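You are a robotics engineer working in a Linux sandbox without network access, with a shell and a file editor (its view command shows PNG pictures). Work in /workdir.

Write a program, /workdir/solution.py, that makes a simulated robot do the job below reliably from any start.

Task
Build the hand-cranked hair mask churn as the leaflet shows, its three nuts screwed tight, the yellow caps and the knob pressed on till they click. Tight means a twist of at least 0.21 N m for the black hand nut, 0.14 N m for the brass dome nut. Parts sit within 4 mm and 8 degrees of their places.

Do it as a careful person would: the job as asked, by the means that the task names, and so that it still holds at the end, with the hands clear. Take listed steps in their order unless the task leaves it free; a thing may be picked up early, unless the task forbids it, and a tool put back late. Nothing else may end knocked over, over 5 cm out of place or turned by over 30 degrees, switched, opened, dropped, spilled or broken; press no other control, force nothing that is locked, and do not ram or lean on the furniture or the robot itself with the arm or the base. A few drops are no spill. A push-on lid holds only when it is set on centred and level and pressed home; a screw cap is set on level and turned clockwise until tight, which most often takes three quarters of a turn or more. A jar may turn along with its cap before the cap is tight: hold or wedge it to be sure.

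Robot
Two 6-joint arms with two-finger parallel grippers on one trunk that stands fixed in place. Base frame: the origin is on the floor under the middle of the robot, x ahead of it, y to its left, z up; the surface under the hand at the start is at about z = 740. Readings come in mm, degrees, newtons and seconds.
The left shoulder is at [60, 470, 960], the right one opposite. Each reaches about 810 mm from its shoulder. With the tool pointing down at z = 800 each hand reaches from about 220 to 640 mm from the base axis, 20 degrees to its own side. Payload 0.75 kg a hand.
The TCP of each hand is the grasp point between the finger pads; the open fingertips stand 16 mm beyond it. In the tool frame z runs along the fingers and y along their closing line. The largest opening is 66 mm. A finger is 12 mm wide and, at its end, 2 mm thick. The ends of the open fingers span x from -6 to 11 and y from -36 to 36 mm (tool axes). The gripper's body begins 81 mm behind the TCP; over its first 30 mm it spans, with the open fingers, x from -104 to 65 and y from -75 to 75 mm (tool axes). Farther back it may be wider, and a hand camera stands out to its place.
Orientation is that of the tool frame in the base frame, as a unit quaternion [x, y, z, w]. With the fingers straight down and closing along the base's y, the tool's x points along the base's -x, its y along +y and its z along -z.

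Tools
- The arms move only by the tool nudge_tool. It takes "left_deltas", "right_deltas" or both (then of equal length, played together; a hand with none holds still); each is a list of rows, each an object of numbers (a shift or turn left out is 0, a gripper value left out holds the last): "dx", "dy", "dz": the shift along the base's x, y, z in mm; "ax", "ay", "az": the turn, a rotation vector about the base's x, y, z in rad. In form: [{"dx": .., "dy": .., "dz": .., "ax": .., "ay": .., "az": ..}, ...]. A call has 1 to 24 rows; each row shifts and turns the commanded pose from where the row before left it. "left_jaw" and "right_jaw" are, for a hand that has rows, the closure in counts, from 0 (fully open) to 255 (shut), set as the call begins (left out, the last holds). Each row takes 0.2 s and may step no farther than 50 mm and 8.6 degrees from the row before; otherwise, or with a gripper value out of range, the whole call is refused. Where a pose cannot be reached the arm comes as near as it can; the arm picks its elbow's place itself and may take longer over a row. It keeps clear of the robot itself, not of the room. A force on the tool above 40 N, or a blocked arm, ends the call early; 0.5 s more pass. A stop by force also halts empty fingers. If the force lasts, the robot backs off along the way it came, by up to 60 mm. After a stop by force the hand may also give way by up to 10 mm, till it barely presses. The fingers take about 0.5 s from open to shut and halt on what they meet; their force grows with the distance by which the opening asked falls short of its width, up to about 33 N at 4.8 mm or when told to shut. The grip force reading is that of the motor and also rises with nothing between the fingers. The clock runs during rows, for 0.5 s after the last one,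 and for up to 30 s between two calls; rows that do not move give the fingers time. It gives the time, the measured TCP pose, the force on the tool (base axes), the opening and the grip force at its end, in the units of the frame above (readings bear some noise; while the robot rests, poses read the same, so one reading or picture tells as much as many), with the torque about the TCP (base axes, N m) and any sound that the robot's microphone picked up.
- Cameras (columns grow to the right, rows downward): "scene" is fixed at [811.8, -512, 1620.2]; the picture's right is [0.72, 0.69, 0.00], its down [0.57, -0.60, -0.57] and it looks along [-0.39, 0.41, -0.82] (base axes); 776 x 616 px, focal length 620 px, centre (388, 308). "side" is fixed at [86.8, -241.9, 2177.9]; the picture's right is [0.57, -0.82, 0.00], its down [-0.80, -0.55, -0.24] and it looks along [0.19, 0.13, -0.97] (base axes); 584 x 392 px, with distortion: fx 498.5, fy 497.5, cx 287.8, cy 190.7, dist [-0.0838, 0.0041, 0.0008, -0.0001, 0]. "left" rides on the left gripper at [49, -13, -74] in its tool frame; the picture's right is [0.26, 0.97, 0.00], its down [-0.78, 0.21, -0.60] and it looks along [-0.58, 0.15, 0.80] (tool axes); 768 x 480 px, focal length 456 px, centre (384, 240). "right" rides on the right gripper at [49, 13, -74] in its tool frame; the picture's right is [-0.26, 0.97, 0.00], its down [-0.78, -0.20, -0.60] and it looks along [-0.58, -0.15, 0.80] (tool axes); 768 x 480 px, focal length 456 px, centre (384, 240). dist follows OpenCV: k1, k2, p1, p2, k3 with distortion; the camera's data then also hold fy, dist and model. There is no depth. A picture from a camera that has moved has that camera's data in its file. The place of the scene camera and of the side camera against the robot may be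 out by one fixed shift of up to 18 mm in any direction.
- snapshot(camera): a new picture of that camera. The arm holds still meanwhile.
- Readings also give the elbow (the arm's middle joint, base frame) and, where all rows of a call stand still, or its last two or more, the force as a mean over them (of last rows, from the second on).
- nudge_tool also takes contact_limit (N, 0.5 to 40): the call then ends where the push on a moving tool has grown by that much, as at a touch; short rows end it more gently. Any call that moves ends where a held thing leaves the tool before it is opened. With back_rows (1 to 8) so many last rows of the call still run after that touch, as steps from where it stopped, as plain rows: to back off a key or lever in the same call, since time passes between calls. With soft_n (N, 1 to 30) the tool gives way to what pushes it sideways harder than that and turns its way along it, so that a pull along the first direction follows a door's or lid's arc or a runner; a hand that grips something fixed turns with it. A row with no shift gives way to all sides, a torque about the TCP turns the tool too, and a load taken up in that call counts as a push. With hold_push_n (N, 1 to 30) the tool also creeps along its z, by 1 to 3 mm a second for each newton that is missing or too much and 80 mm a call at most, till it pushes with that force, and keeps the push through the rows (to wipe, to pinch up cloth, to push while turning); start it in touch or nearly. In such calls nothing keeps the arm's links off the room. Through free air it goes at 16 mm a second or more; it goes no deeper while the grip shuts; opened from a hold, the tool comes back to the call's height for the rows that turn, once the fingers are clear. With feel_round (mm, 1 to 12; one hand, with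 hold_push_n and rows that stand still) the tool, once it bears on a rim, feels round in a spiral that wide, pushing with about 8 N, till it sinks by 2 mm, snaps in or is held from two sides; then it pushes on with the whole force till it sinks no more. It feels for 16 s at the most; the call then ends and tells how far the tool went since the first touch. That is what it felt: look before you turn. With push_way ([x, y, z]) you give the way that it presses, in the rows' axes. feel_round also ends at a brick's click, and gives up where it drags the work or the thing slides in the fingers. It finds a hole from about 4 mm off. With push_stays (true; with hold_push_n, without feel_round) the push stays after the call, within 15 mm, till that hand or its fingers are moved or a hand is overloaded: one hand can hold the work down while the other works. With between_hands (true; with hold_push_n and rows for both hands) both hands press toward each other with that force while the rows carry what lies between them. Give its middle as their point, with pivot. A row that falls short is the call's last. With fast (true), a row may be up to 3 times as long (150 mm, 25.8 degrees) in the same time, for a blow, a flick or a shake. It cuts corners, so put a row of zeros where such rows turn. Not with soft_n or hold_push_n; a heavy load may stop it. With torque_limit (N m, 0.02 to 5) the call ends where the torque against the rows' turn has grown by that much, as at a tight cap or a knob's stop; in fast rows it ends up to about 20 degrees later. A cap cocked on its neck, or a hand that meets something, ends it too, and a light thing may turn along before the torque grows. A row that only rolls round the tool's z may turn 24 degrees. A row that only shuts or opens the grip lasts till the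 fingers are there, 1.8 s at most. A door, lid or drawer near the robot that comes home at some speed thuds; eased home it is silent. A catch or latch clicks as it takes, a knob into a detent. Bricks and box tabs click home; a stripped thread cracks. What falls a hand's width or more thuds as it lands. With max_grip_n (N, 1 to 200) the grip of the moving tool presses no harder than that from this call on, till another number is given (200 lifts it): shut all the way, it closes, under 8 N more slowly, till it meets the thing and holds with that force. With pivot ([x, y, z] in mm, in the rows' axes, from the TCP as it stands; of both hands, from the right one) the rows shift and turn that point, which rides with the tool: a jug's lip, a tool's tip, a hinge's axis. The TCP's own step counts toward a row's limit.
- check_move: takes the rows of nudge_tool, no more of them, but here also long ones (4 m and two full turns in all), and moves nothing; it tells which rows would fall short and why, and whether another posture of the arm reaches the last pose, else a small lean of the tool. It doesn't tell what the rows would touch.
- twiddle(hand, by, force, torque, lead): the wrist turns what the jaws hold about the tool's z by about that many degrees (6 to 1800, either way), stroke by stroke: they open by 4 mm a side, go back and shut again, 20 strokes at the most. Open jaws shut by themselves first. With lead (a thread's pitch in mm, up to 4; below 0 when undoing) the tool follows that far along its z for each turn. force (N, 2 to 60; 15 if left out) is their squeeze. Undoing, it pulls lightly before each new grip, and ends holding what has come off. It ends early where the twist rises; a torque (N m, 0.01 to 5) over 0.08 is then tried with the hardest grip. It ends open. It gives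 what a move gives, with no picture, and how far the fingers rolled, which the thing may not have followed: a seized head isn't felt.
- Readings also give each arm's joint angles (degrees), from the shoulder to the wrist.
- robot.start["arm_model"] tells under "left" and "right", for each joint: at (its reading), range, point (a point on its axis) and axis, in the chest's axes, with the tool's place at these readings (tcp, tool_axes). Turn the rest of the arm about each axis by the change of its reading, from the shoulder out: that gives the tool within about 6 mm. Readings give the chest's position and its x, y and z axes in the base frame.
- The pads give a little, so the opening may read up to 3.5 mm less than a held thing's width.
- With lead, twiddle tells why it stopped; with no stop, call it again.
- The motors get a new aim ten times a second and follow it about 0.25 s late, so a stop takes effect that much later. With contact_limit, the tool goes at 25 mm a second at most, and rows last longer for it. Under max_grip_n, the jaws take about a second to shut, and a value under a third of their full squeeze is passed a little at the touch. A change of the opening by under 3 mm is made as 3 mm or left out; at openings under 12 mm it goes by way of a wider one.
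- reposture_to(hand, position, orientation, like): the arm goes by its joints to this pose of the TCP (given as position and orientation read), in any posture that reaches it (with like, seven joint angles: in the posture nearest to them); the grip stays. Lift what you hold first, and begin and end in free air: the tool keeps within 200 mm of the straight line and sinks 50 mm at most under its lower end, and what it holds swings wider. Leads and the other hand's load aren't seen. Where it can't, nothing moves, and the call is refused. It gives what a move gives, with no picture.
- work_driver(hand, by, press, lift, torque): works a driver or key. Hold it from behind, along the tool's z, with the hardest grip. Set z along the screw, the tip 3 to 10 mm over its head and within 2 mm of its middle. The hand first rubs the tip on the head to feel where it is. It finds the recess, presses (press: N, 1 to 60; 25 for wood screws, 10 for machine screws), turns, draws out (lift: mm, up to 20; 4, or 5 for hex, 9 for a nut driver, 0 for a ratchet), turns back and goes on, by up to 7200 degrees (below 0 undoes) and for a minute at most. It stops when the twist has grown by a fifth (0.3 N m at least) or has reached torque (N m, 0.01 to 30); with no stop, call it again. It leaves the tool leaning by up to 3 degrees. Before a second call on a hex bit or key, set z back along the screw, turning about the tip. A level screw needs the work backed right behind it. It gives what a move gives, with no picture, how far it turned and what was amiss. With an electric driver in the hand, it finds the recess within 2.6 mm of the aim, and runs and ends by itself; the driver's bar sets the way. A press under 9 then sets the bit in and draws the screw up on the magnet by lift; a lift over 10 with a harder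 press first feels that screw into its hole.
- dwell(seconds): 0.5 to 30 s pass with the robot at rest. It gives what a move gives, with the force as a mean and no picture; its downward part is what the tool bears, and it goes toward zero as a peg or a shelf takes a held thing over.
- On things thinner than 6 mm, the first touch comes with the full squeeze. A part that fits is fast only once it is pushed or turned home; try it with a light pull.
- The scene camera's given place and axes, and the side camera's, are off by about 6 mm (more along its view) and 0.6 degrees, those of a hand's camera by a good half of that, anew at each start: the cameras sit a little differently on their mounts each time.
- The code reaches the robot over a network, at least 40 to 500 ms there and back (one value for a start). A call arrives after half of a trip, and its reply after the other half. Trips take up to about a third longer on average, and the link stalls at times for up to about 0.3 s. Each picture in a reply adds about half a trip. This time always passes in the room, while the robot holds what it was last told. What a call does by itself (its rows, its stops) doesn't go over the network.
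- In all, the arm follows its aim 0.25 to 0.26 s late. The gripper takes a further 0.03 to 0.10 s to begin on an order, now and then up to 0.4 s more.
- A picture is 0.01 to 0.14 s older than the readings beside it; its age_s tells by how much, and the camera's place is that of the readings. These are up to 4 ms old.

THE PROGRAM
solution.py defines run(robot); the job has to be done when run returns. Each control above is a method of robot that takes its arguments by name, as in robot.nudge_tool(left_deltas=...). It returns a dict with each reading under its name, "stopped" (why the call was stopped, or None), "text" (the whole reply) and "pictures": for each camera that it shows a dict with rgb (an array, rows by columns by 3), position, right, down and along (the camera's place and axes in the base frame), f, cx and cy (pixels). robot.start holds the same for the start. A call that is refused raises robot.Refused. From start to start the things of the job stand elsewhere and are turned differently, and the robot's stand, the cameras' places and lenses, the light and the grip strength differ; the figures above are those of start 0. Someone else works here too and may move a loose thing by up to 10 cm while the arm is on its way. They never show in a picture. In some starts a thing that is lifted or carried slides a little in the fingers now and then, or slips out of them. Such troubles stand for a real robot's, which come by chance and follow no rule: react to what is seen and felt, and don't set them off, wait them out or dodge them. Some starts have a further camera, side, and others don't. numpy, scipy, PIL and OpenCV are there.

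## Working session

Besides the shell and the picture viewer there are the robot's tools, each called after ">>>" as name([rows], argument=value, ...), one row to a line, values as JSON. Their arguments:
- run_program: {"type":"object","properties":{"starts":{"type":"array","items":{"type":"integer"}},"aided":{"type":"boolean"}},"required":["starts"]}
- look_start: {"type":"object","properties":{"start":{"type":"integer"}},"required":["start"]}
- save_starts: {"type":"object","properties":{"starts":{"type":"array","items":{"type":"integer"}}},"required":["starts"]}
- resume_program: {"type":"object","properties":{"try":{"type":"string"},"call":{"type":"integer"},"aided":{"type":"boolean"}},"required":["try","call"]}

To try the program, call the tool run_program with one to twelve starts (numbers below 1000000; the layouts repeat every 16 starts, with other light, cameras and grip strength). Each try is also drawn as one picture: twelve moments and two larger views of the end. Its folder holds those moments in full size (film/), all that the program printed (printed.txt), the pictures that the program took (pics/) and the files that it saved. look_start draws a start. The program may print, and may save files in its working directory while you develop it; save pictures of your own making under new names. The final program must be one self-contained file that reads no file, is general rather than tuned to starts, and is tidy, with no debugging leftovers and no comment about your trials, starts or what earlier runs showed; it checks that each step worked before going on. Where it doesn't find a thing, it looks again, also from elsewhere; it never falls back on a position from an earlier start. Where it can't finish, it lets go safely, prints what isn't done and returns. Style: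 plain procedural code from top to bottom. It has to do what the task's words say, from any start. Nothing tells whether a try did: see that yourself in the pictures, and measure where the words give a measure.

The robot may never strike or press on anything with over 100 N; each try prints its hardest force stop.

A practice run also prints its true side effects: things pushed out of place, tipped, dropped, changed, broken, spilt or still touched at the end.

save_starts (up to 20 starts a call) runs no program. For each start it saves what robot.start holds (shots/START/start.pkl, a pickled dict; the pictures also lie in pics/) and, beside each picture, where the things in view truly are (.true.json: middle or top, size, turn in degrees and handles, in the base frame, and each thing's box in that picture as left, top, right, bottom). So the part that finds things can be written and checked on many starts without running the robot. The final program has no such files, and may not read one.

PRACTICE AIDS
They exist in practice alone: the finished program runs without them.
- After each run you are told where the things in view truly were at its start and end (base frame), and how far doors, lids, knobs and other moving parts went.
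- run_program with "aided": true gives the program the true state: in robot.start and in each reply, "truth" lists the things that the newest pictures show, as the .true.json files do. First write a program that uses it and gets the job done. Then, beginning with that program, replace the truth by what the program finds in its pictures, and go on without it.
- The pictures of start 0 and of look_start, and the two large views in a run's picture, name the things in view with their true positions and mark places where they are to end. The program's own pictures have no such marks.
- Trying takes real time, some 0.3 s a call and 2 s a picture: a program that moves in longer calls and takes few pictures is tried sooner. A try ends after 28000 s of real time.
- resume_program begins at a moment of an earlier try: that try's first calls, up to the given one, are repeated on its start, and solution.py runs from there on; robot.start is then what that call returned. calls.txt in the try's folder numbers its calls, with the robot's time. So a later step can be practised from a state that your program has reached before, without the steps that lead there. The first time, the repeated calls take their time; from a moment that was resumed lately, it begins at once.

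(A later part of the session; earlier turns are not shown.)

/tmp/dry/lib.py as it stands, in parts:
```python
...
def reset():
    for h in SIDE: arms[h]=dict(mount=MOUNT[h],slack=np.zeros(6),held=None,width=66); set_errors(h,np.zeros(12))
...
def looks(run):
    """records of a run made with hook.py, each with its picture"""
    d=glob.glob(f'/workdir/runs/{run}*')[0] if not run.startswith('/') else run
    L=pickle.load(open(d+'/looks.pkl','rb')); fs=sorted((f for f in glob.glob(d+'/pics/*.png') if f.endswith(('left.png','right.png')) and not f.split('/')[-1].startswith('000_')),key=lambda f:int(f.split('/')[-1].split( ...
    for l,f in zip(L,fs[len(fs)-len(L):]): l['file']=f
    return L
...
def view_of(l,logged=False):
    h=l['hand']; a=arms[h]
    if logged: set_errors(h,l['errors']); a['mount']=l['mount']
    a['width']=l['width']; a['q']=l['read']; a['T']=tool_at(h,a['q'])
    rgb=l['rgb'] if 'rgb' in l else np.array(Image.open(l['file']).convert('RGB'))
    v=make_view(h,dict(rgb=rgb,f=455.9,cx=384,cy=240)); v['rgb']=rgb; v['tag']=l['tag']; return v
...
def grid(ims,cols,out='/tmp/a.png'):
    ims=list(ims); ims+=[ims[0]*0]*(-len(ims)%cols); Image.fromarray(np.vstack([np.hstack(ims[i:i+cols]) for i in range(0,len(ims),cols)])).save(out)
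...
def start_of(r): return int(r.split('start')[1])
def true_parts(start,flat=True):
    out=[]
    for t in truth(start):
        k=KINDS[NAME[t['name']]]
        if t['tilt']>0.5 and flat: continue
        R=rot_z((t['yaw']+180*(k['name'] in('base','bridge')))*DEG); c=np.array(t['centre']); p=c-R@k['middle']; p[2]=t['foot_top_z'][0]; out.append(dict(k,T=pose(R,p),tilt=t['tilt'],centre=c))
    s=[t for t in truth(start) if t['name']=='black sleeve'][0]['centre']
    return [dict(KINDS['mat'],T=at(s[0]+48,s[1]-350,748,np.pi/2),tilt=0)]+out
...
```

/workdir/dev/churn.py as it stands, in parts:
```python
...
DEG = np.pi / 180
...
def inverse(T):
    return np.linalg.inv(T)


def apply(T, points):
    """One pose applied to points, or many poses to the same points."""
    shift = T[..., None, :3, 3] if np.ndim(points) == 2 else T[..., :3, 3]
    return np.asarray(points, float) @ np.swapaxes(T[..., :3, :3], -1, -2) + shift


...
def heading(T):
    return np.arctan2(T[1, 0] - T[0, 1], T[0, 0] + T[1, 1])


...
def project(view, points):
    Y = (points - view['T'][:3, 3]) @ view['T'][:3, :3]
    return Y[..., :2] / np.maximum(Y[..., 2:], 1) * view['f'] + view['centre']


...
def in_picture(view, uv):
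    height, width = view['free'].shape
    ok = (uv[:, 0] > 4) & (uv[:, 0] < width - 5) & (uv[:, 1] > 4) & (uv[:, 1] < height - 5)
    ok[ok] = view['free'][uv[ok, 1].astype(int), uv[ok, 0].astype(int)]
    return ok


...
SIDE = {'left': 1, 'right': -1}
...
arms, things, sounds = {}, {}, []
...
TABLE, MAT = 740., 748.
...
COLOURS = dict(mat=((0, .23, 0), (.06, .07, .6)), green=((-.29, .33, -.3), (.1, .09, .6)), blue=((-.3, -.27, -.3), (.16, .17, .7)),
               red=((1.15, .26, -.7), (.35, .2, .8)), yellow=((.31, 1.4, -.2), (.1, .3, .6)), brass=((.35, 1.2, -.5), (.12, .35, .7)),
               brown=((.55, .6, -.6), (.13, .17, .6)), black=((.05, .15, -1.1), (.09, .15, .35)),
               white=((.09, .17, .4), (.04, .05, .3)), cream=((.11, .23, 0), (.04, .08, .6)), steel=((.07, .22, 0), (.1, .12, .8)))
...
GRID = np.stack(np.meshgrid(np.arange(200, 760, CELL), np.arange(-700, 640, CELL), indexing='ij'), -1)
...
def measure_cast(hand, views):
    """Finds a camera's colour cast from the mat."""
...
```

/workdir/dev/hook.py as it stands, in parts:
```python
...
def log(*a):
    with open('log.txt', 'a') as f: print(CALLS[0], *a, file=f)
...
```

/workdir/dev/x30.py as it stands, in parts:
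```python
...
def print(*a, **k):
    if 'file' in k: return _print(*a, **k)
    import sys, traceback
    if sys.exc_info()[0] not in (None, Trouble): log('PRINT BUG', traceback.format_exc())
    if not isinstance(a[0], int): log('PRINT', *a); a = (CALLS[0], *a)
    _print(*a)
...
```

View /workdir/runs/047_start51/film.png

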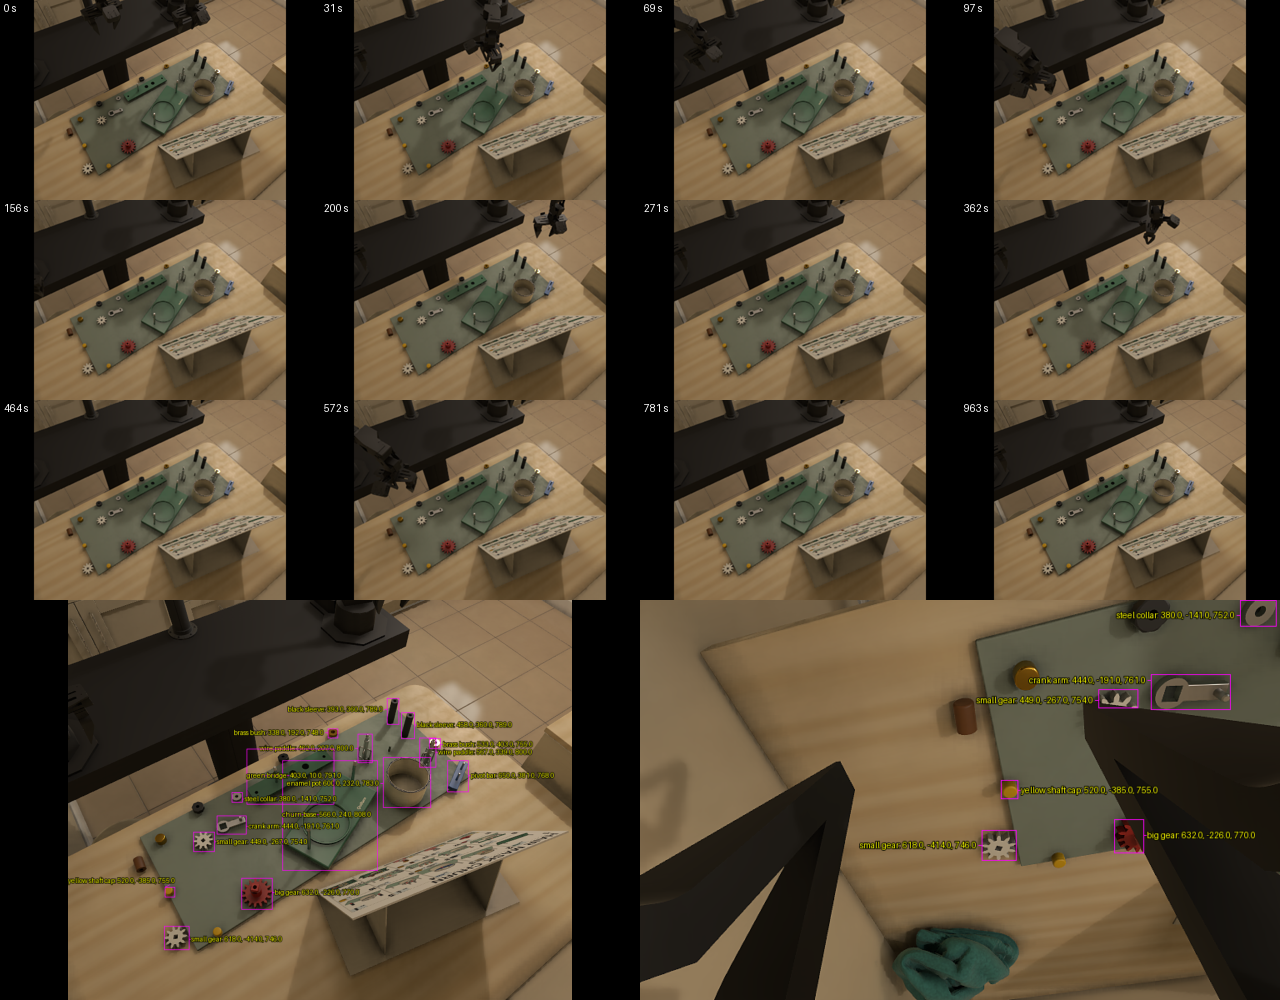

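```bash
cd /workdir/dev; export OMP_NUM_THREADS=1; cat ../src/s6_finding.py; cat t_mat.py; cat t_find.py
```

```text
# ---------------------------------------------------------------- finding the parts

# A colour is log(red / green), log(green / blue) and log(brightness / the picture's median), each with its spread.
COLOURS = dict(mat=((0, .23, 0), (.06, .07, .6)), green=((-.29, .33, -.3), (.1, .09, .6)), blue=((-.3, -.27, -.3), (.16, .17, .7)),
               red=((1.15, .26, -.7), (.35, .2, .8)), yellow=((.31, 1.4, -.2), (.1, .3, .6)), brass=((.35, 1.2, -.5), (.12, .35, .7)),
               brown=((.55, .6, -.6), (.13, .17, .6)), black=((.05, .15, -1.1), (.09, .15, .35)),
               white=((.09, .17, .4), (.04, .05, .3)), cream=((.11, .23, 0), (.04, .08, .6)), steel=((.07, .22, 0), (.1, .12, .8)))
CAPS = ('cap', 'knob', 'dome nut')
CELL = 4.
GRID = np.stack(np.meshgrid(np.arange(200, 760, CELL), np.arange(-700, 640, CELL), indexing='ij'), -1)


def coloured(view, colour):
    """How well each pixel has a colour; steel has to show edges that cross as well."""
    if colour not in view:
        logs = np.log(view['image'] + 6)
        grey = logs.mean(2)
        tint = np.dstack([logs[..., :2] - logs[..., 1:] - arms[view['hand']]['cast'], grey - np.median(grey[view['free']])])
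        mean, spread = np.float32(COLOURS[colour])
        likeness = np.exp(-.5 * (((tint - mean) / spread) ** 2).sum(2))
        if colour == 'steel':
            corners = cv2.cornerMinEigenVal(cv2.GaussianBlur(grey, (0, 0), 1), 13)
            likeness = np.minimum(2.5 * cv2.GaussianBlur(likeness, (0, 0), 3), 1) * corners / (corners + 6e-4)
        view[colour] = np.float16(likeness)
    return np.float32(view[colour])


def measure_cast(hand, views):
    """Finds a camera's colour cast from the mat."""
    logs = np.log(np.vstack([view['image'][view['free']][::50] for view in views]) + 6)
    tints, cast = logs[:, :2] - logs[:, 1:] - COLOURS['mat'][0][:2], np.zeros(2)
    for width in (.1, .07, .05, .04):
        cast = np.median(tints[norm(tints - cast) < width], 0)
    arms[hand]['cast'] = np.float32(cast)


def floor(points):
    """The height of the mat or the table under some points."""
    if 'mat' not in things:
        return np.full(np.shape(points)[:-1], MAT)
    mat = things['mat']
    inside = np.abs((points[..., :2] - mat['T'][:2, 3]) @ mat['T'][:2, :2]) < mat['skin'][:, :2].max(0) - .7
    return np.where(inside.all(-1), MAT, TABLE)


def on_table(points):
    """Which points lie on the part of the table that is round the mat and in front of the leaflet."""
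    x, y = np.moveaxis(points[..., :2] - things['mat']['T'][:2, 3], -1, 0)
    return (x > -210) & (x < np.where(np.abs(y) < 290, 180, 230)) & (y > -600) & (y < 520)


def on_ribs(points):
    """Which points lie over the two ribs of the mat that carry the bridge."""
    if 'mat' not in things:
        return False
    u, v, _ = apply(inverse(things['mat']['T']), points).T
    return (np.abs(np.abs(u) - 90) < 4) & (np.abs(v - 103) < 29)


def settled(part, R, xy):
    """A part with its middle over xy, turned by R and lowered onto what lies beneath."""
    T = pose(R, np.r_[xy[:2], 0] - R @ part['middle'])
    skin = apply(T, part['skin'])
    ground = TABLE if part['name'] == 'mat' else floor(skin) + 8 * (part['name'] == 'bridge') * on_ribs(skin)
    return dict(part, T=shifted(T, UP * (ground - skin[:, 2]).max()))


def attitudes(part):
    """The ways in which a part can rest on level ground."""
    found = []
    for tilt in part['rests'] + part['falls'] * part.get('fallen', False):
        period = 360 if tilt % 180 else 360 / part['teeth'] if 'teeth' in part else part['period']
        count = int(period * DEG * min(part['size'], 150) / 5) + 1
        found += [rot_z(k * period * DEG / count) @ rot_y(tilt * DEG) @ rot_z(spin * DEG)
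                  for k in range(count) for spin in (part['spins'] if tilt % 180 else (0,))]
    return found


def slopes(part, xy):
    """The tilts that the mat's edge may give a part near xy."""
    found = [np.eye(3)]
    if 'mat' in things and part['size'] < 60:
        mat = things['mat']
        local = (xy - mat['T'][:2, 3]) @ mat['T'][:2, :2]
        beyond = np.abs(local) - mat['skin'][:, :2].max(0)
        axis = np.argmax(beyond)
        if abs(beyond[axis]) < part['size']:
            along = np.cross(UP, mat['T'][:3, axis] * np.sign(local[axis]))
            found += [turn(along * share * min(8 / part['size'], .6)) for share in (.6, 1.1)]
    return found


def uncovered(view, parts):
    """The pixels of a view that neither the fingers nor some parts cover."""
    free = np.uint8(view['free'])
    for part in parts:
        for s in part['solids']:
            if 'outline' in s and part['name'] != 'mat':
                points = apply(part['T'], at_levels(s['outline'].get('corners', s['outline']['p'][::3]), s['z0'], s['z1']))
                if ((points - view['T'][:3, 3]) @ view['T'][:3, 2]).min() > 10:
                    hull = cv2.convexHull(np.int32(project(view, points)))
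                    cv2.polylines(cv2.fillConvexPoly(free, hull, 0), [hull], True, 0, 11)
    return free


def top_view(views, colour, height, others):
    """How well the views agree on a colour at each cell of the grid, at a height above the floor."""
    points = np.dstack([GRID, floor(GRID) + height])
    total, weights = 0, .05
    for view in views:
        uv = np.float32(project(view, points))
        weight = (300 / norm(points - view['T'][:3, 3])) ** 4 * cv2.remap(uncovered(view, others), uv, None, cv2.INTER_NEAREST)
        total = total + weight * cv2.remap(cv2.blur(coloured(view, colour), (5, 5)), uv, None, cv2.INTER_LINEAR)
        weights = weights + weight
    return np.float32(total / weights)


def stencil(part, R):
    """A filter that answers where a part's footprint stands out from its surroundings."""
    corners = (part['skin'] - part['middle']) @ R.T
    half = int(norm(corners[:, :2]).max() / CELL) + 4
    inside = np.zeros((2 * half + 1,) * 2, np.float32)
    cv2.fillConvexPoly(inside, cv2.convexHull(np.int32(np.round(corners[:, 1::-1] / CELL + half))), 1)
    around = cv2.dilate(inside, np.ones((7, 7))) - inside
    return inside / inside.sum() - .7 * around / around.sum()


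def candidates(views, part, others, count, allowed):
    """The likeliest places of a kind of part, each with the attitudes that suit it."""
    height = {'mat': 0, 'base': 16, 'bridge': 16, 'big gear': 12, 'bar': 11, 'paddle': 20, 'crank': 8, 'pot': 10}.get(part['name'], part['height'] * .6)
    evidence = top_view(views, part['colour'], height, others)
    ways = attitudes(part)
    scores = np.array([cv2.filter2D(evidence, -1, stencil(part, R), borderType=cv2.BORDER_CONSTANT) for R in ways])
    best = scores.max(0) * allowed
    found = []
    while len(found) < count and best.max() > max(.02, .2 * scores.max()):
        i, j = np.unravel_index(best.argmax(), best.shape)
        near = scores[:, max(i - 2, 0):i + 3, max(j - 2, 0):j + 3].max((1, 2))
        margin = .97 if part['size'] > 100 else .6
        found.append((GRID[i, j], [R for R, score in zip(ways, near) if score >= margin * best[i, j]]))
        best[norm(GRID - GRID[i, j]) < max(20, .7 * part['size'])] = 0
    return found


def glide(views, part, others, reach):
    """Shifts a part over the table, by up to reach, to where its outline lies best on edges; gives it with that score."""
    steps = np.arange(-reach, reach + .1, 1.5)
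    shifts = np.stack(np.meshgrid(steps, steps, [0.]), -1).reshape(-1, 3)
    total, count = 0, 20
    for view in views:
        line = outline(view, part, others)
        pick = slice(None, None, len(line['uv']) // 120 + 1)
        k = np.round(np.arctan2(line['n'][pick, 1], line['n'][pick, 0]) * 8 / np.pi).astype(int) % 8
        uv = line['uv'][pick, None] + project(view, middle(part) + shifts) - project(view, middle(part))
        uv = np.clip(uv + .5, 0, np.array(view['free'].shape[::-1]) - 1).astype(int)
        total, count = total + edge_maps(view)[k[:, None], uv[..., 1], uv[..., 0]].sum(0, float), count + len(k)
    return total.max() / count, dict(part, T=shifted(part['T'], shifts[total.argmax()]))


def best_views(views, point, count):
    def rank(view):
        return norm(point - view['T'][:3, 3]) / (.01 + in_picture(view, project(view, point + 15 * np.r_[np.eye(3), -np.eye(3)])).mean() ** 3)
    return [view for view in sorted(views, key=rank)[:count] if in_picture(view, project(view, point[None]))[0]]


def colour_share(views, part, others):
    """How much of a part's outline has the part's colour on its inside."""
    values = [0.]
    for view in views:
        line = outline(view, part, others)
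        pick = line['contour'] & ~np.array([s['steel'] for s in part['solids']])[line['solid']]
        uv = (line['uv'] - 2.5 * line['n'] + .5)[pick].astype(int)
        values += list(coloured(view, part['colour'])[uv[:, 1], uv[:, 0]])
    return np.mean(values)


def refined(views, part, others, spread, reaches=FINE):
    motion, share, count, _ = fit(views, [part], middle(part), spread, others, reaches=reaches)
    return dict(moved(part, motion), share=share * (count > 15))


def best_tooth(views, part, others):
    """A gear turned by whole teeth so that its square fits the views best."""
    turns = np.arange(0, part['period'], 360 / part['teeth']) * DEG
    fits = [refined(views, dict(part, T=part['T'] @ at(0, 0, 0, a)), others, [1, 1, .3, .01, .01, .03], (1.2,)) for a in turns]
    return max(fits, key=lambda guess: guess['share'])


def hollowness(view, part, others):
    """How clearly a view shows the dark mouth of a hole in the underside of a part; below 0 where it shows a plain face."""
    wall, eye = part['solids'][0], view['T'][:3, 3]
    facing = unit(part['T'][:3, 3] - eye) @ part['T'][:3, 2]
    if facing < .3:
        return 0
    ring, inner = np.c_[circle(1)['p'], np.zeros(24)], wall['holes'][0]['r']
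    T = refined([view], part, others, [1.5, 1.5, 1, .01, .01, .01], (3, 2, 1.5))['T']
    points = apply(T, np.vstack([ring * inner * .45, ring * (inner + wall['outline']['r']) / 2]))
    uv = project(view, points)
    if not in_picture(view, uv).all() or any(hidden(o['solids'], *(apply(inverse(o['T']), p) for p in (points, eye))).any() for o in others):
        return 0
    grey = np.log(view['image'][uv[:, 1].astype(int), uv[:, 0].astype(int)].mean(1) + 6)
    return facing * np.clip(np.median(grey[24:]) - np.median(grey[:24]) - .14, -.14, .4)


def turned_over(part):
    return dict(part, T=part['T'] @ twist(np.array([0, 0, 0, np.pi, 0, 0]), part['middle']))


def wrong_way_round(views, part, others):
    """How much the views speak for a cap-like part having its hole at the other end."""
    if part['name'] not in CAPS:
        return 0
    return sum(hollowness(view, turned_over(part), others) - hollowness(view, part, others) for view in views)


def identify(views, part, xy, ways, others):
    """The pose near xy in which a kind of part fits the views best."""
    many = best_views(views, np.r_[xy, MAT + 10], 8)
    views, fallen = many[:6 if part['size'] > 100 else 4], part.get('fallen', False)
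    if len(views) < 2:
        return dict(part, score=0)
    tilts = slopes(part, xy)
    reach = 36 if part['name'] == 'pot' else 15 if fallen or part['name'] in ('base', 'bridge', 'paddle') else 9
    guesses = sorted((glide(views[:3], settled(part, tilt @ R, xy), others, reach) for R in ways for tilt in tilts),
                     key=lambda guess: -guess[0])
    give = .12 if len(tilts) > 1 or fallen else .01
    spread = [4, 4, .3 + 10 * give, give, give, .1]
    fits = [refined(views, settled(guess, guess['T'][:3, :3], middle(guess)), others, spread, (7, 5)[:2 * fallen] + FINE)
            for _, guess in guesses[:4 + 8 * fallen]]
    best = max(fits, key=lambda guess: guess['share'])
    if 'teeth' in part:
        best = best_tooth(views, best, others)
    score = best['share'] * min(1, colour_share(views, best, others) / .3)
    reversal = wrong_way_round(many, best, others) if score > .4 else 0
    if reversal > 0:
        best = refined(views, turned_over(best), others, spread)
    return dict(best, score=score, unsure=part['name'] in CAPS and abs(reversal) < .3)


def find(views, part, others, count=1, within=True):
    """Up to count parts of a kind that the views show apart from the others, the best first."""
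    allowed = within & on_table(GRID)
    for other in others:
        if other['name'] != 'mat':
            corners = cv2.convexHull(np.int32((apply(other['T'], other['skin'])[:, 1::-1] - GRID[0, 0, ::-1]) / CELL + .5))
            allowed = allowed & (cv2.fillConvexPoly(np.zeros(allowed.shape, np.uint8), corners, 1) == 0)
    tries = count + (4 if part['colour'] == 'steel' else 2 if part['size'] < 100 else 1)
    fits = [identify(views, part, xy, ways, others) for xy, ways in candidates(views, part, others, tries, allowed)]
    found = []
    for guess in sorted(fits, key=lambda guess: -guess['score']):
        if guess['score'] > .1 and all(norm(middle(guess) - middle(other)) > 18 for other in found):
            found.append(guess)
    return found


def find_mat(views):
    """Finds the mat, and with it a first calibration of both arms."""
    places = candidates(views, KINDS['mat'], [], 1, True)
    if not places:
        raise Trouble('the mat is nowhere to be seen')
    xy, ways = places[0]
    mat = settled(KINDS['mat'], ways[len(ways) // 2], xy)
    masks = [cv2.morphologyEx(cv2.blur(coloured(view, 'mat'), (3, 3)), cv2.MORPH_CLOSE, np.ones((41, 41))) for view in views]
    calibrate([dict(view, image=cv2.merge([100 + 100 * mask] * 3)) for view, mask in zip(views, masks)], [mat],
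              (50, 40, 30, 25, 20, 16, 12, 9, 7, 5))
    for view in views:
        aim_view(view)
    calibrate(views, [mat], (5, 4, 3))
    return mat


def find_all(views, names):
    """Enters the parts of some kinds in things, the clearest first."""
    for least in (.55, .4):
        wanted = [KINDS[name] for name in names if len(of_kind(name)) < KINDS[name]['count']]
        fits = [guess for part in wanted for guess in find(views, part, list(things.values()), part['count'] - len(of_kind(part['name'])))]
        for guess in sorted(fits, key=lambda guess: -guess['score']):
            count = len(of_kind(guess['name']))
            if guess['score'] > least and count < guess['count'] and all(norm(middle(guess) - middle(p)) > 18 or p['size'] > 100 for p in things.values()):
                things[guess['name'] + ' 2' * count] = guess


def of_kind(name):
    return [part for part in things.values() if part['name'] == name]
from lib import *
import time
for i in sys.argv[1:]:
    r=surveys()[int(i)]; V=load_survey(r); things.clear()
    for h in SIDE: measure_cast(h,[v for v in V if v['hand']==h])
    xy,ways=candidates(V,KINDS['mat'],[],1,True)[0]; mat=settled(KINDS['mat'],ways[len(ways)//2],xy)
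    t=time.time()
    M=[dict(v,image=cv2.merge([100+100*cv2.morphologyEx(cv2.blur(coloured(v,'mat'),(3,3)),cv2.MORPH_CLOSE,np.ones((41,41)))]*3)) for v in V]
    calibrate(M,[mat],(50,40,30,25,20,16,12,9,7,5))
    for v in V: aim_view(v)
    calibrate(V,[mat],(5,4,3))
    tm=true_parts(start_of(r))[0]
    print(start_of(r),xy,len(ways),mat['T'][:3,3].round(1),round(heading(mat['T'])/DEG,1),'true',tm['T'][:3,3],round(fit(V,[mat],middle(mat),[.01]*3+[1e-5]*3,reaches=(2,))[1],2),(arms['left']['errors'][:6]/DEG).round(1),(arms['right']['errors'][:6]/DEG).round(1),round(time.time()-t,1))
    if len(sys.argv)==2: grid([cv2.resize(draw(v,[mat],scale=1),None,fx=.5,fy=.5,interpolation=cv2.INTER_AREA) for v in V],4)
from lib import *
import time
def whole(r,verbose=True):
    t0=time.time(); V=load_survey(r); things.clear()
    for h in SIDE: measure_cast(h,[v for v in V if v['hand']==h])
    things['mat']=mat=find_mat(V)
    for names in (['base','bridge'],['pot','bar','big gear','sleeve']):
        find_all(V,names); calibrate(V,[p for p in things.values() if lean(p['T'])<.02],(6,5,4,3,2,2,1.5))
    find_all(V,['knob','bush','cap','dome nut','nut','gear']); find_all(V,['crank','paddle','collar'])
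    TR=truth(start_of(r)); s=''
    for n,k in KINDS.items():
        F=of_kind(n)
        if n=='mat': continue
        if len(F)<k['count']: s+=f' MISSING {n}'
        for f in F:
            if f['score']<.55 or verbose: s+=f" [{n} {f['score']:.2f} t{lean(f['T'])/DEG:.0f}]"
        for x in TR:
            if NAME[x['name']]==n and F:
                f=min(F,key=lambda f:norm(middle(f)-x['centre'])); d=middle(f)-x['centre']
                if n=='base': off=d
                ye=wrap(heading(f['T'])/DEG-x['yaw']-180*(n in('base','bridge')),k['period']) if k['period'] and x['tilt']<40 else 0
                if norm(d-off)>4 or abs(lean(f['T'])/DEG-x['tilt'])>5 or abs(ye)>4: s+=f" BAD {n} {(d-off).round(0)} t{lean(f['T'])/DEG:.0f}/{x['tilt']} y{ye:.0f}"
    print(start_of(r),round(time.time()-t0),s,flush=True)
    pickle.dump({k:(p['name'],p['T']) for k,p in things.items()},open(r+'/found.pkl','wb'))
    pickle.dump({h:{k:arms[h][k] for k in('errors','mount','cast')} for h in SIDE},open(r+'/cal.pkl','wb'))
    return V
if __name__=='__main__':
    for i in sys.argv[1:]: V=whole(surveys()[int(i)],len(sys.argv)==2)
    grid([draw(V[j],list(things.values())) for j in (1,8,11,18)],2)
```

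```bash
cd /workdir/dev; export OMP_NUM_THREADS=1; cat > /tmp/q.py <<'E'
import sys; sys.path.insert(0,'/workdir/dev')
from lib import *
L=looks('047_start51'); print(len(L))
for k in (20,21,25):
    s=L[k]['state']; print(k,{n:(p['T'][:3,3].round(),round(heading(p['T'])/DEG),round(float(p.get('score',0)),2)) for n,p in s['things'].items()}); print({h:(a['cast'],a['errors']) for h,a in s['arms'].items()})
grid([cv2.resize(np.array(Image.open(l['file']).convert('RGB')),None,fx=.45,fy=.45,interpolation=cv2.INTER_AREA) for l in L[:20]],5)
E
python3 /tmp/q.py
```

```text
144
20 {'mat': (array([ 346., -556.,  748.]), 179, 0.0)}
{'left': (array([ 0.03, -0.02], dtype=float32), array([ 0.01, -0.  , -0.  ,  0.01, -0.03, -0.04,  0.84, -0.  ,  0.15, -0.  , -0.  ,  0.  ])), 'right': (array([0.06, 0.05], dtype=float32), array([ 0.  ,  0.01,  0.01, -0.02,  0.04,  0.01, -0.87,  0.01, -0.31,  0.  ,  0.  ,  0.  ]))}
21 {'mat': (array([ 346., -556.,  748.]), 179, 0.0)}
{'left': (array([ 0.03, -0.02], dtype=float32), array([ 0.01, -0.  , -0.  ,  0.01, -0.03, -0.04,  0.84, -0.  ,  0.15, -0.  , -0.  ,  0.  ])), 'right': (array([0.06, 0.05], dtype=float32), array([ 0.  ,  0.01,  0.01, -0.02,  0.04,  0.01, -0.87,  0.01, -0.31,  0.  ,  0.  ,  0.  ]))}
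25 {'mat': (array([ 346., -556.,  748.]), 179, 0.0)}
{'left': (array([ 0.03, -0.02], dtype=float32), array([ 0.01, -0.  , -0.  ,  0.01, -0.03, -0.04,  0.84, -0.  ,  0.15, -0.  , -0.  ,  0.  ])), 'right': (array([0.06, 0.05], dtype=float32), array([ 0.  ,  0.01,  0.01, -0.02,  0.04,  0.01, -0.87,  0.01, -0.31,  0.  ,  0.  ,  0.  ]))}
```

View /tmp/a.png

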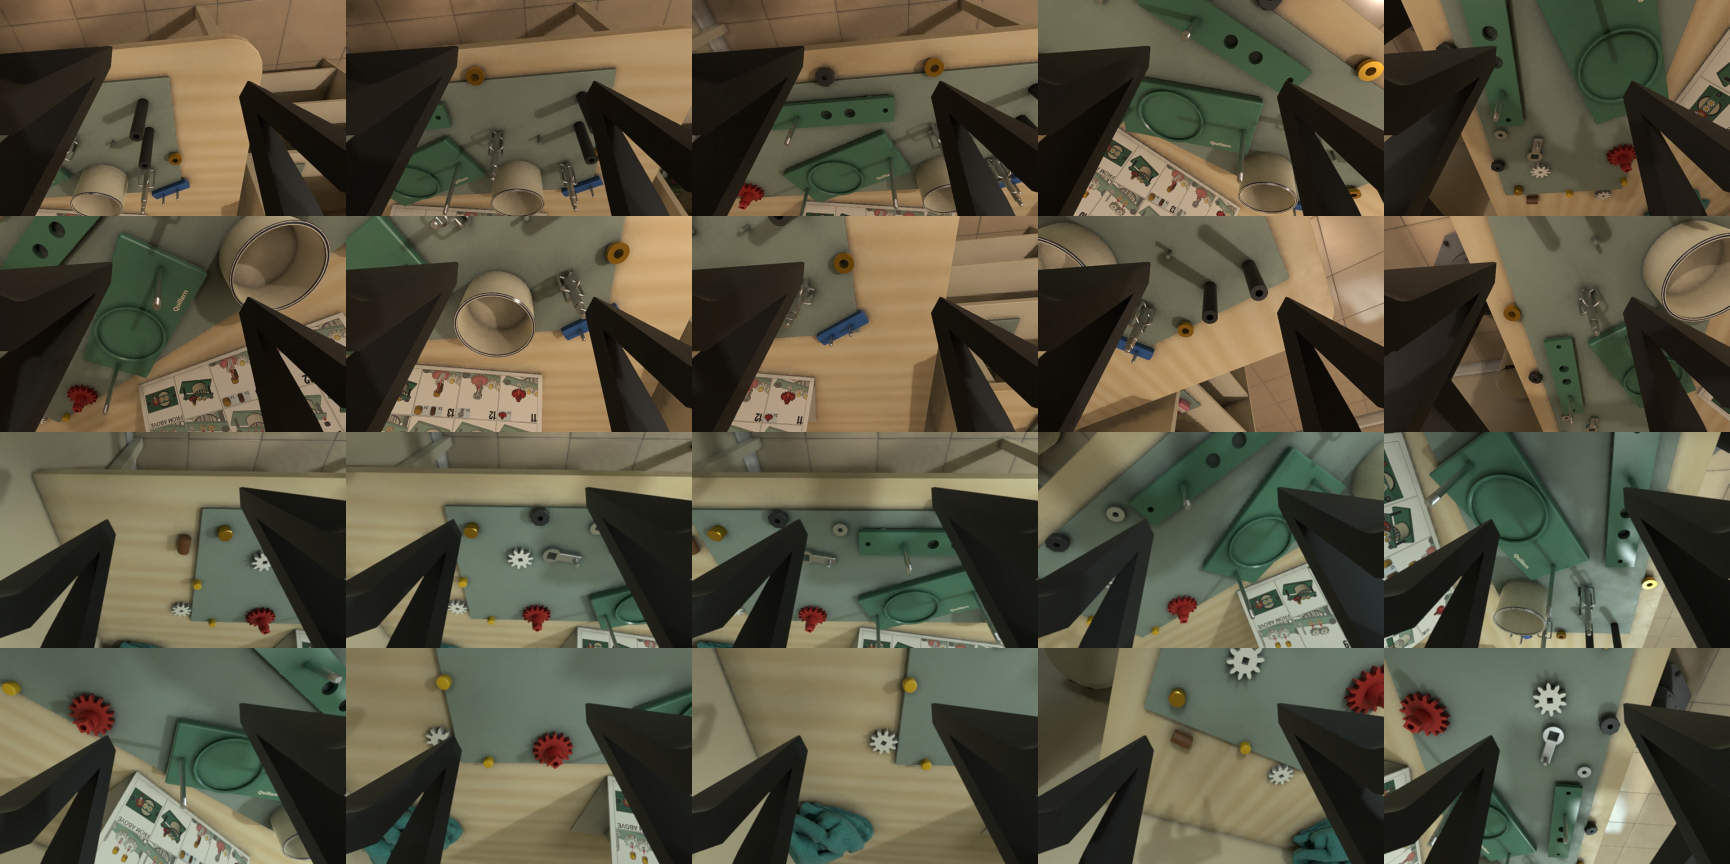

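```bash
cd /workdir/dev; export OMP_NUM_THREADS=1; cat > t_cast.py <<'E'
from lib import *
seen={}
for d in sorted(glob.glob('/workdir/runs/0*')):
    if os.path.exists(d+'/looks.pkl') and d.split('/')[-1]>='012': seen.setdefault(start_of(d),d)
out={}
for s,d in seen.items():
    try: L=looks(d)[:20]
    except Exception as e: print(d,e); continue
    if len(L)<20 or [l['hand'] for l in L]!=['left']*10+['right']*10: print('skip',d,len(L)); continue
    reset(); V=[view_of(l) for l in L]; mat=true_parts(s)[0]; txt=''
    for h in SIDE:
        own=[v for v in V if v['hand']==h]; measure_cast(h,own); T=[];W=[]
        for v in own:
            P=np.dstack([GRID,np.full(GRID.shape[:2],MAT)]).reshape(-1,3); uv=project(v,P); ok=in_picture(v,uv)
            c=v['image'][uv[ok,1].astype(int),uv[ok,0].astype(int)]; T.append(c); W.append(P[ok])
        c=np.vstack(T); W=np.vstack(W); logs=np.log(c+6); t=logs[:,:2]-logs[:,1:]-COLOURS['mat'][0][:2]
        loc=np.abs(apply(inverse(mat['T']),W)[:,:2]); on=(loc<[380,140]).all(1); tab=(loc[:,0]>420)&(loc[:,0]<520)&(loc[:,1]<170)
        txt+=f" | {h} est {arms[h]['cast']} mat {np.median(t[on],0)} g{np.median(c[on]):.0f} table-mat {np.median(t[tab],0)-np.median(t[on],0)}"
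        out[s,h]=np.median(t[on],0)
    print(s,txt,flush=True)
pickle.dump((seen,out),open('/tmp/casts.pkl','wb'))
E
python3 t_cast.py
```

```text
skip /workdir/runs/012_start100 20
skip /workdir/runs/012_start101 20
skip /workdir/runs/012_start102 20
skip /workdir/runs/012_start103 20
skip /workdir/runs/012_start104 20
skip /workdir/runs/012_start105 20
skip /workdir/runs/012_start106 20
skip /workdir/runs/012_start107 20
skip /workdir/runs/012_start96 20
skip /workdir/runs/012_start97 20
skip /workdir/runs/012_start98 20
skip /workdir/runs/012_start99 20
skip /workdir/runs/013_start1108 20
skip /workdir/runs/013_start2109 20
skip /workdir/runs/013_start3118 20
skip /workdir/runs/013_start4127 20
1  | left est [-0.   -0.12] mat [-0.01 -0.11] g83 table-mat [0.18 0.12] | right est [-0.   -0.07] mat [-0.   -0.06] g93 table-mat [0.18 0.13]
2  | left est [ 0.03 -0.04] mat [ 0.02 -0.03] g87 table-mat [0.18 0.11] | right est [-0.02 -0.06] mat [-0.02 -0.05] g73 table-mat [0.19 0.13]
5  | left est [-0.   -0.05] mat [-0.   -0.02] g89 table-mat [0.17 0.08] | right est [-0.01 -0.04] mat [-0.01 -0.03] g82 table-mat [0.17 0.12]
12  | left est [-0.03 -0.01] mat [-0.03  0.01] g82 table-mat [0.18 0.11] | right est [ 0.   -0.01] mat [0. 0.] g95 table-mat [0.18 0.14]
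0  | left est [-0.01 -0.04] mat [-0.02 -0.03] g86 table-mat [0.17 0.1 ] | right est [-0.03 -0.03] mat [-0.03 -0.01] g67 table-mat [0.19 0.12]
3  | left est [0.04 0.01] mat [0.04 0.03] g77 table-mat [0.17 0.11] | right est [ 0.03 -0.02] mat [ 0.02 -0.01] g79 table-mat [0.19 0.14]
4  | left est [ 0.01 -0.05] mat [ 0.01 -0.03] g85 table-mat [0.17 0.09] | right est [ 0.03 -0.04] mat [ 0.02 -0.03] g78 table-mat [0.18 0.13]
17  | left est [ 0.02 -0.02] mat [0.01 0.  ] g81 table-mat [0.17 0.11] | right est [-0.    0.03] mat [-0.01  0.04] g71 table-mat [0.19 0.13]
19  | left est [ 0.02 -0.05] mat [ 0.02 -0.01] g71 table-mat [0.17 0.11] | right est [ 0.03 -0.04] mat [ 0.02 -0.03] g65 table-mat [0.19 0.13]
23  | left est [ 0.01 -0.03] mat [ 0.01 -0.02] g75 table-mat [0.17 0.11] | right est [ 0.05 -0.01] mat [0.05 0.  ] g73 table-mat [0.19 0.14]
29  | left est [-0.04 -0.05] mat [-0.04 -0.04] g79 table-mat [0.18 0.13] | right est [ 0.03 -0.02] mat [ 0.02 -0.01] g75 table-mat [0.18 0.13]
18  | left est [-0.01 -0.06] mat [-0.01 -0.04] g73 table-mat [0.18 0.11] | right est [ 0.02 -0.03] mat [ 0.02 -0.01] g73 table-mat [0.18 0.13]
22  | left est [ 0.07 -0.01] mat [0.06 0.02] g76 table-mat [0.16 0.1 ] | right est [0.02 0.  ] mat [0.02 0.02] g67 table-mat [0.18 0.13]
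32  | left est [ 0.03 -0.03] mat [ 0.03 -0.02] g92 table-mat [0.16 0.1 ] | right est [ 0.03 -0.04] mat [ 0.02 -0.03] g69 table-mat [0.18 0.13]
38  | left est [-0.01 -0.03] mat [-0.01  0.01] g78 table-mat [0.17 0.09] | right est [-0.   -0.01] mat [-0.    0.01] g73 table-mat [0.18 0.12]
40  | left est [ 0.03 -0.01] mat [0.03 0.  ] g69 table-mat [0.17 0.12] | right est [-0.03 -0.03] mat [-0.04 -0.02] g61 table-mat [0.19 0.13]
41  | left est [0.04 0.  ] mat [0.03 0.02] g69 table-mat [0.17 0.1 ] | right est [ 0.02 -0.02] mat [ 0.02 -0.  ] g64 table-mat [0.19 0.13]
42  | left est [ 0.02 -0.05] mat [ 0.02 -0.04] g86 table-mat [0.17 0.12] | right est [ 0.08 -0.  ] mat [0.07 0.01] g82 table-mat [0.18 0.14]
43  | left est [-0.05 -0.06] mat [-0.06 -0.03] g80 table-mat [0.17 0.09] | right est [-0.01 -0.02] mat [-0.01 -0.01] g70 table-mat [0.19 0.13]
46  | left est [ 0.01 -0.05] mat [-0.   -0.03] g97 table-mat [0.16 0.08] | right est [ 0.09 -0.01] mat [0.09 0.01] g90 table-mat [0.16 0.11]
47  | left est [ 0.02 -0.02] mat [0.02 0.  ] g79 table-mat [0.16 0.1 ] | right est [-0.01 -0.02] mat [-0.01 -0.01] g71 table-mat [0.2  0.15]
54  | left est [ 0.01 -0.04] mat [ 0.   -0.02] g75 table-mat [0.18 0.12] | right est [ 0.02 -0.02] mat [ 0.02 -0.02] g76 table-mat [0.19 0.13]
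56  | left est [ 0.03 -0.01] mat [ 0.03 -0.  ] g60 table-mat [0.16 0.09] | right est [ 0.04 -0.  ] mat [0.04 0.01] g96 table-mat [0.18 0.13]
57  | left est [ 0.01 -0.07] mat [ 0.01 -0.05] g73 table-mat [0.17 0.1 ] | right est [ 0.01 -0.05] mat [ 0.   -0.04] g79 table-mat [0.18 0.13]
58  | left est [-0.03 -0.07] mat [-0.04 -0.05] g84 table-mat [0.17 0.09] | right est [ 0.   -0.05] mat [-0.   -0.04] g79 table-mat [0.17 0.13]
10  | left est [-0.03 -0.04] mat [-0.03 -0.02] g68 table-mat [0.18 0.11] | right est [ 0.01 -0.04] mat [ 0.01 -0.02] g77 table-mat [0.19 0.13]
11  | left est [-0.03 -0.05] mat [-0.04 -0.03] g180 table-mat [ 0.04 -0.18] | right est [-0.06 -0.05] mat [-0.06 -0.04] g87 table-mat [0.17 0.14]
59  | left est [-0.01 -0.05] mat [-0.01 -0.03] g74 table-mat [0.16 0.09] | right est [ 0.01 -0.01] mat [ 0.01 -0.  ] g71 table-mat [0.19 0.13]
62  | left est [ 0.02 -0.05] mat [ 0.02 -0.02] g78 table-mat [0.17 0.09] | right est [0.06 0.  ] mat [0.06 0.02] g73 table-mat [0.18 0.12]
48  | left est [-0.01 -0.05] mat [-0.01 -0.03] g76 table-mat [0.17 0.1 ] | right est [ 0.   -0.04] mat [-0.   -0.02] g67 table-mat [0.19 0.12]
63  | left est [ 0.   -0.04] mat [0. 0.] g69 table-mat [0.17 0.08] | right est [ 0.01 -0.01] mat [0.01 0.01] g72 table-mat [0.19 0.13]
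51  | left est [ 0.03 -0.02] mat [0.03 0.01] g76 table-mat [0.17 0.11] | right est [0.06 0.05] mat [-0.13 -0.09] g94 table-mat [0.19 0.13]
64  | left est [-0.   -0.05] mat [-0.   -0.04] g98 table-mat [0.16 0.1 ] | right est [ 0.01 -0.03] mat [ 0.   -0.02] g80 table-mat [0.19 0.13]
```

>>> save_starts(starts=[200,201,202,203,204,205,206,207,208,209,210,211,212,213,214,215,216,217,218,219])

```text
shots/200: start.pkl, pics/000_scene.true.json, pics/000_right.true.json, pics/000_left.true.json, pics/000_side.true.json
shots/201: start.pkl, pics/000_scene.true.json, pics/000_right.true.json, pics/000_left.true.json, pics/000_side.true.json
shots/202: start.pkl, pics/000_scene.true.json, pics/000_right.true.json, pics/000_left.true.json, pics/000_side.true.json
shots/203: start.pkl, pics/000_scene.true.json, pics/000_right.true.json, pics/000_left.true.json, pics/000_side.true.json
shots/204: start.pkl, pics/000_scene.true.json, pics/000_right.true.json, pics/000_left.true.json, pics/000_side.true.json
shots/205: start.pkl, pics/000_scene.true.json, pics/000_right.true.json, pics/000_left.true.json, pics/000_side.true.json
shots/206: start.pkl, pics/000_scene.true.json, pics/000_right.true.json, pics/000_left.true.json, pics/000_side.true.json
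shots/207: start.pkl, pics/000_scene.true.json, pics/000_right.true.json, pics/000_left.true.json, pics/000_side.true.json
shots/208: start.pkl, pics/000_scene.true.json, pics/000_right.true.json, pics/000_left.true.json, pics/000_side.true.json
shots/209: start.pkl, pics/000_scene.true.json, pics/000_right.true.json, pics/000_left.true.json, pics/000_side.true.json
shots/210: start.pkl, pics/000_scene.true.json, pics/000_right.true.json, pics/000_left.true.json, pics/000_side.true.json
shots/211: start.pkl, pics/000_scene.true.json, pics/000_right.true.json, pics/000_left.true.json, pics/000_side.true.json
shots/212: start.pkl, pics/000_scene.true.json, pics/000_right.true.json, pics/000_left.true.json, pics/000_side.true.json
shots/213: start.pkl, pics/000_scene.true.json, pics/000_right.true.json, pics/000_left.true.json, pics/000_side.true.json
shots/214: start.pkl, pics/000_scene.true.json, pics/000_right.true.json, pics/000_left.true.json, pics/000_side.true.json
shots/215: start.pkl, pics/000_scene.true.json, pics/000_right.true.json, pics/000_left.true.json, pics/000_side.true.json
shots/216: start.pkl, pics/000_scene.true.json, pics/000_right.true.json, pics/000_left.true.json, pics/000_side.true.json
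shots/217: start.pkl, pics/000_scene.true.json, pics/000_right.true.json, pics/000_left.true.json, pics/000_side.true.json
shots/218: start.pkl, pics/000_scene.true.json, pics/000_right.true.json, pics/000_left.true.json, pics/000_side.true.json
shots/219: start.pkl, pics/000_scene.true.json, pics/000_right.true.json, pics/000_left.true.json, pics/000_side.true.json
```

```bash
ls /workdir/shots | tr '\n' ' '
```

```text
0 1 10 11 12 13 14 15 2 200 201 202 203 204 205 206 207 208 209 210 211 212 213 214 215 216 217 218 219 3 4 5 6 7 8 9 
```

>>> save_starts(starts=[220,221,222,223,224,225,226,227,228,229,230,231,232,233,234,235,236,237,238,239])

```text
shots/220: start.pkl, pics/000_scene.true.json, pics/000_right.true.json, pics/000_left.true.json, pics/000_side.true.json
shots/221: start.pkl, pics/000_scene.true.json, pics/000_right.true.json, pics/000_left.true.json, pics/000_side.true.json
shots/222: start.pkl, pics/000_scene.true.json, pics/000_right.true.json, pics/000_left.true.json, pics/000_side.true.json
shots/223: start.pkl, pics/000_scene.true.json, pics/000_right.true.json, pics/000_left.true.json, pics/000_side.true.json
shots/224: start.pkl, pics/000_scene.true.json, pics/000_right.true.json, pics/000_left.true.json, pics/000_side.true.json
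shots/225: start.pkl, pics/000_scene.true.json, pics/000_right.true.json, pics/000_left.true.json, pics/000_side.true.json
shots/226: start.pkl, pics/000_scene.true.json, pics/000_right.true.json, pics/000_left.true.json, pics/000_side.true.json
shots/227: start.pkl, pics/000_scene.true.json, pics/000_right.true.json, pics/000_left.true.json, pics/000_side.true.json
shots/228: start.pkl, pics/000_scene.true.json, pics/000_right.true.json, pics/000_left.true.json, pics/000_side.true.json
shots/229: start.pkl, pics/000_scene.true.json, pics/000_right.true.json, pics/000_left.true.json, pics/000_side.true.json
shots/230: start.pkl, pics/000_scene.true.json, pics/000_right.true.json, pics/000_left.true.json, pics/000_side.true.json
shots/231: start.pkl, pics/000_scene.true.json, pics/000_right.true.json, pics/000_left.true.json, pics/000_side.true.json
shots/232: start.pkl, pics/000_scene.true.json, pics/000_right.true.json, pics/000_left.true.json, pics/000_side.true.json
shots/233: start.pkl, pics/000_scene.true.json, pics/000_right.true.json, pics/000_left.true.json, pics/000_side.true.json
shots/234: start.pkl, pics/000_scene.true.json, pics/000_right.true.json, pics/000_left.true.json, pics/000_side.true.json
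shots/235: start.pkl, pics/000_scene.true.json, pics/000_right.true.json, pics/000_left.true.json, pics/000_side.true.json
shots/236: start.pkl, pics/000_scene.true.json, pics/000_right.true.json, pics/000_left.true.json, pics/000_side.true.json
shots/237: start.pkl, pics/000_scene.true.json, pics/000_right.true.json, pics/000_left.true.json, pics/000_side.true.json
shots/238: start.pkl, pics/000_scene.true.json, pics/000_right.true.json, pics/000_left.true.json, pics/000_side.true.json
shots/239: start.pkl, pics/000_scene.true.json, pics/000_right.true.json, pics/000_left.true.json, pics/000_side.true.json
```

>>> save_starts(starts=[240,241,242,243,244,245,246,247,248,249,250,251,252,253,254,255,256,257,258,259])

```text
shots/240: start.pkl, pics/000_scene.true.json, pics/000_right.true.json, pics/000_left.true.json, pics/000_side.true.json
shots/241: start.pkl, pics/000_scene.true.json, pics/000_right.true.json, pics/000_left.true.json, pics/000_side.true.json
shots/242: start.pkl, pics/000_scene.true.json, pics/000_right.true.json, pics/000_left.true.json, pics/000_side.true.json
shots/243: start.pkl, pics/000_scene.true.json, pics/000_right.true.json, pics/000_left.true.json, pics/000_side.true.json
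shots/244: start.pkl, pics/000_scene.true.json, pics/000_right.true.json, pics/000_left.true.json, pics/000_side.true.json
shots/245: start.pkl, pics/000_scene.true.json, pics/000_right.true.json, pics/000_left.true.json, pics/000_side.true.json
shots/246: start.pkl, pics/000_scene.true.json, pics/000_right.true.json, pics/000_left.true.json, pics/000_side.true.json
shots/247: start.pkl, pics/000_scene.true.json, pics/000_right.true.json, pics/000_left.true.json, pics/000_side.true.json
shots/248: start.pkl, pics/000_scene.true.json, pics/000_right.true.json, pics/000_left.true.json, pics/000_side.true.json
shots/249: start.pkl, pics/000_scene.true.json, pics/000_right.true.json, pics/000_left.true.json, pics/000_side.true.json
shots/250: start.pkl, pics/000_scene.true.json, pics/000_right.true.json, pics/000_left.true.json, pics/000_side.true.json
shots/251: start.pkl, pics/000_scene.true.json, pics/000_right.true.json, pics/000_left.true.json, pics/000_side.true.json
shots/252: start.pkl, pics/000_scene.true.json, pics/000_right.true.json, pics/000_left.true.json, pics/000_side.true.json
shots/253: start.pkl, pics/000_scene.true.json, pics/000_right.true.json, pics/000_left.true.json, pics/000_side.true.json
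shots/254: start.pkl, pics/000_scene.true.json, pics/000_right.true.json, pics/000_left.true.json, pics/000_side.true.json
shots/255: start.pkl, pics/000_scene.true.json, pics/000_right.true.json, pics/000_left.true.json, pics/000_side.true.json
shots/256: start.pkl, pics/000_scene.true.json, pics/000_right.true.json, pics/000_left.true.json, pics/000_side.true.json
shots/257: start.pkl, pics/000_scene.true.json, pics/000_right.true.json, pics/000_left.true.json, pics/000_side.true.json
shots/258: start.pkl, pics/000_scene.true.json, pics/000_right.true.json, pics/000_left.true.json, pics/000_side.true.json
shots/259: start.pkl, pics/000_scene.true.json, pics/000_right.true.json, pics/000_left.true.json, pics/000_side.true.json
```

```bash
cd /workdir/dev; cat > /tmp/q.py <<'E'
import sys; sys.path.insert(0,'/workdir/dev')
from lib import *
ims=[]
for s in range(200,260):
    for h in SIDE:
        f=f'/workdir/shots/{s}/pics/000_{h}.png'
        if os.path.exists(f):
            im=cv2.resize(np.array(Image.open(f).convert('RGB')),(160,100),interpolation=cv2.INTER_AREA); cv2.putText(im,f'{s}{h[0]}',(2,12),0,.4,(255,255,0),1); ims.append(im)
grid(ims,12)
E
python3 /tmp/q.py
```

```text
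(no output)
```

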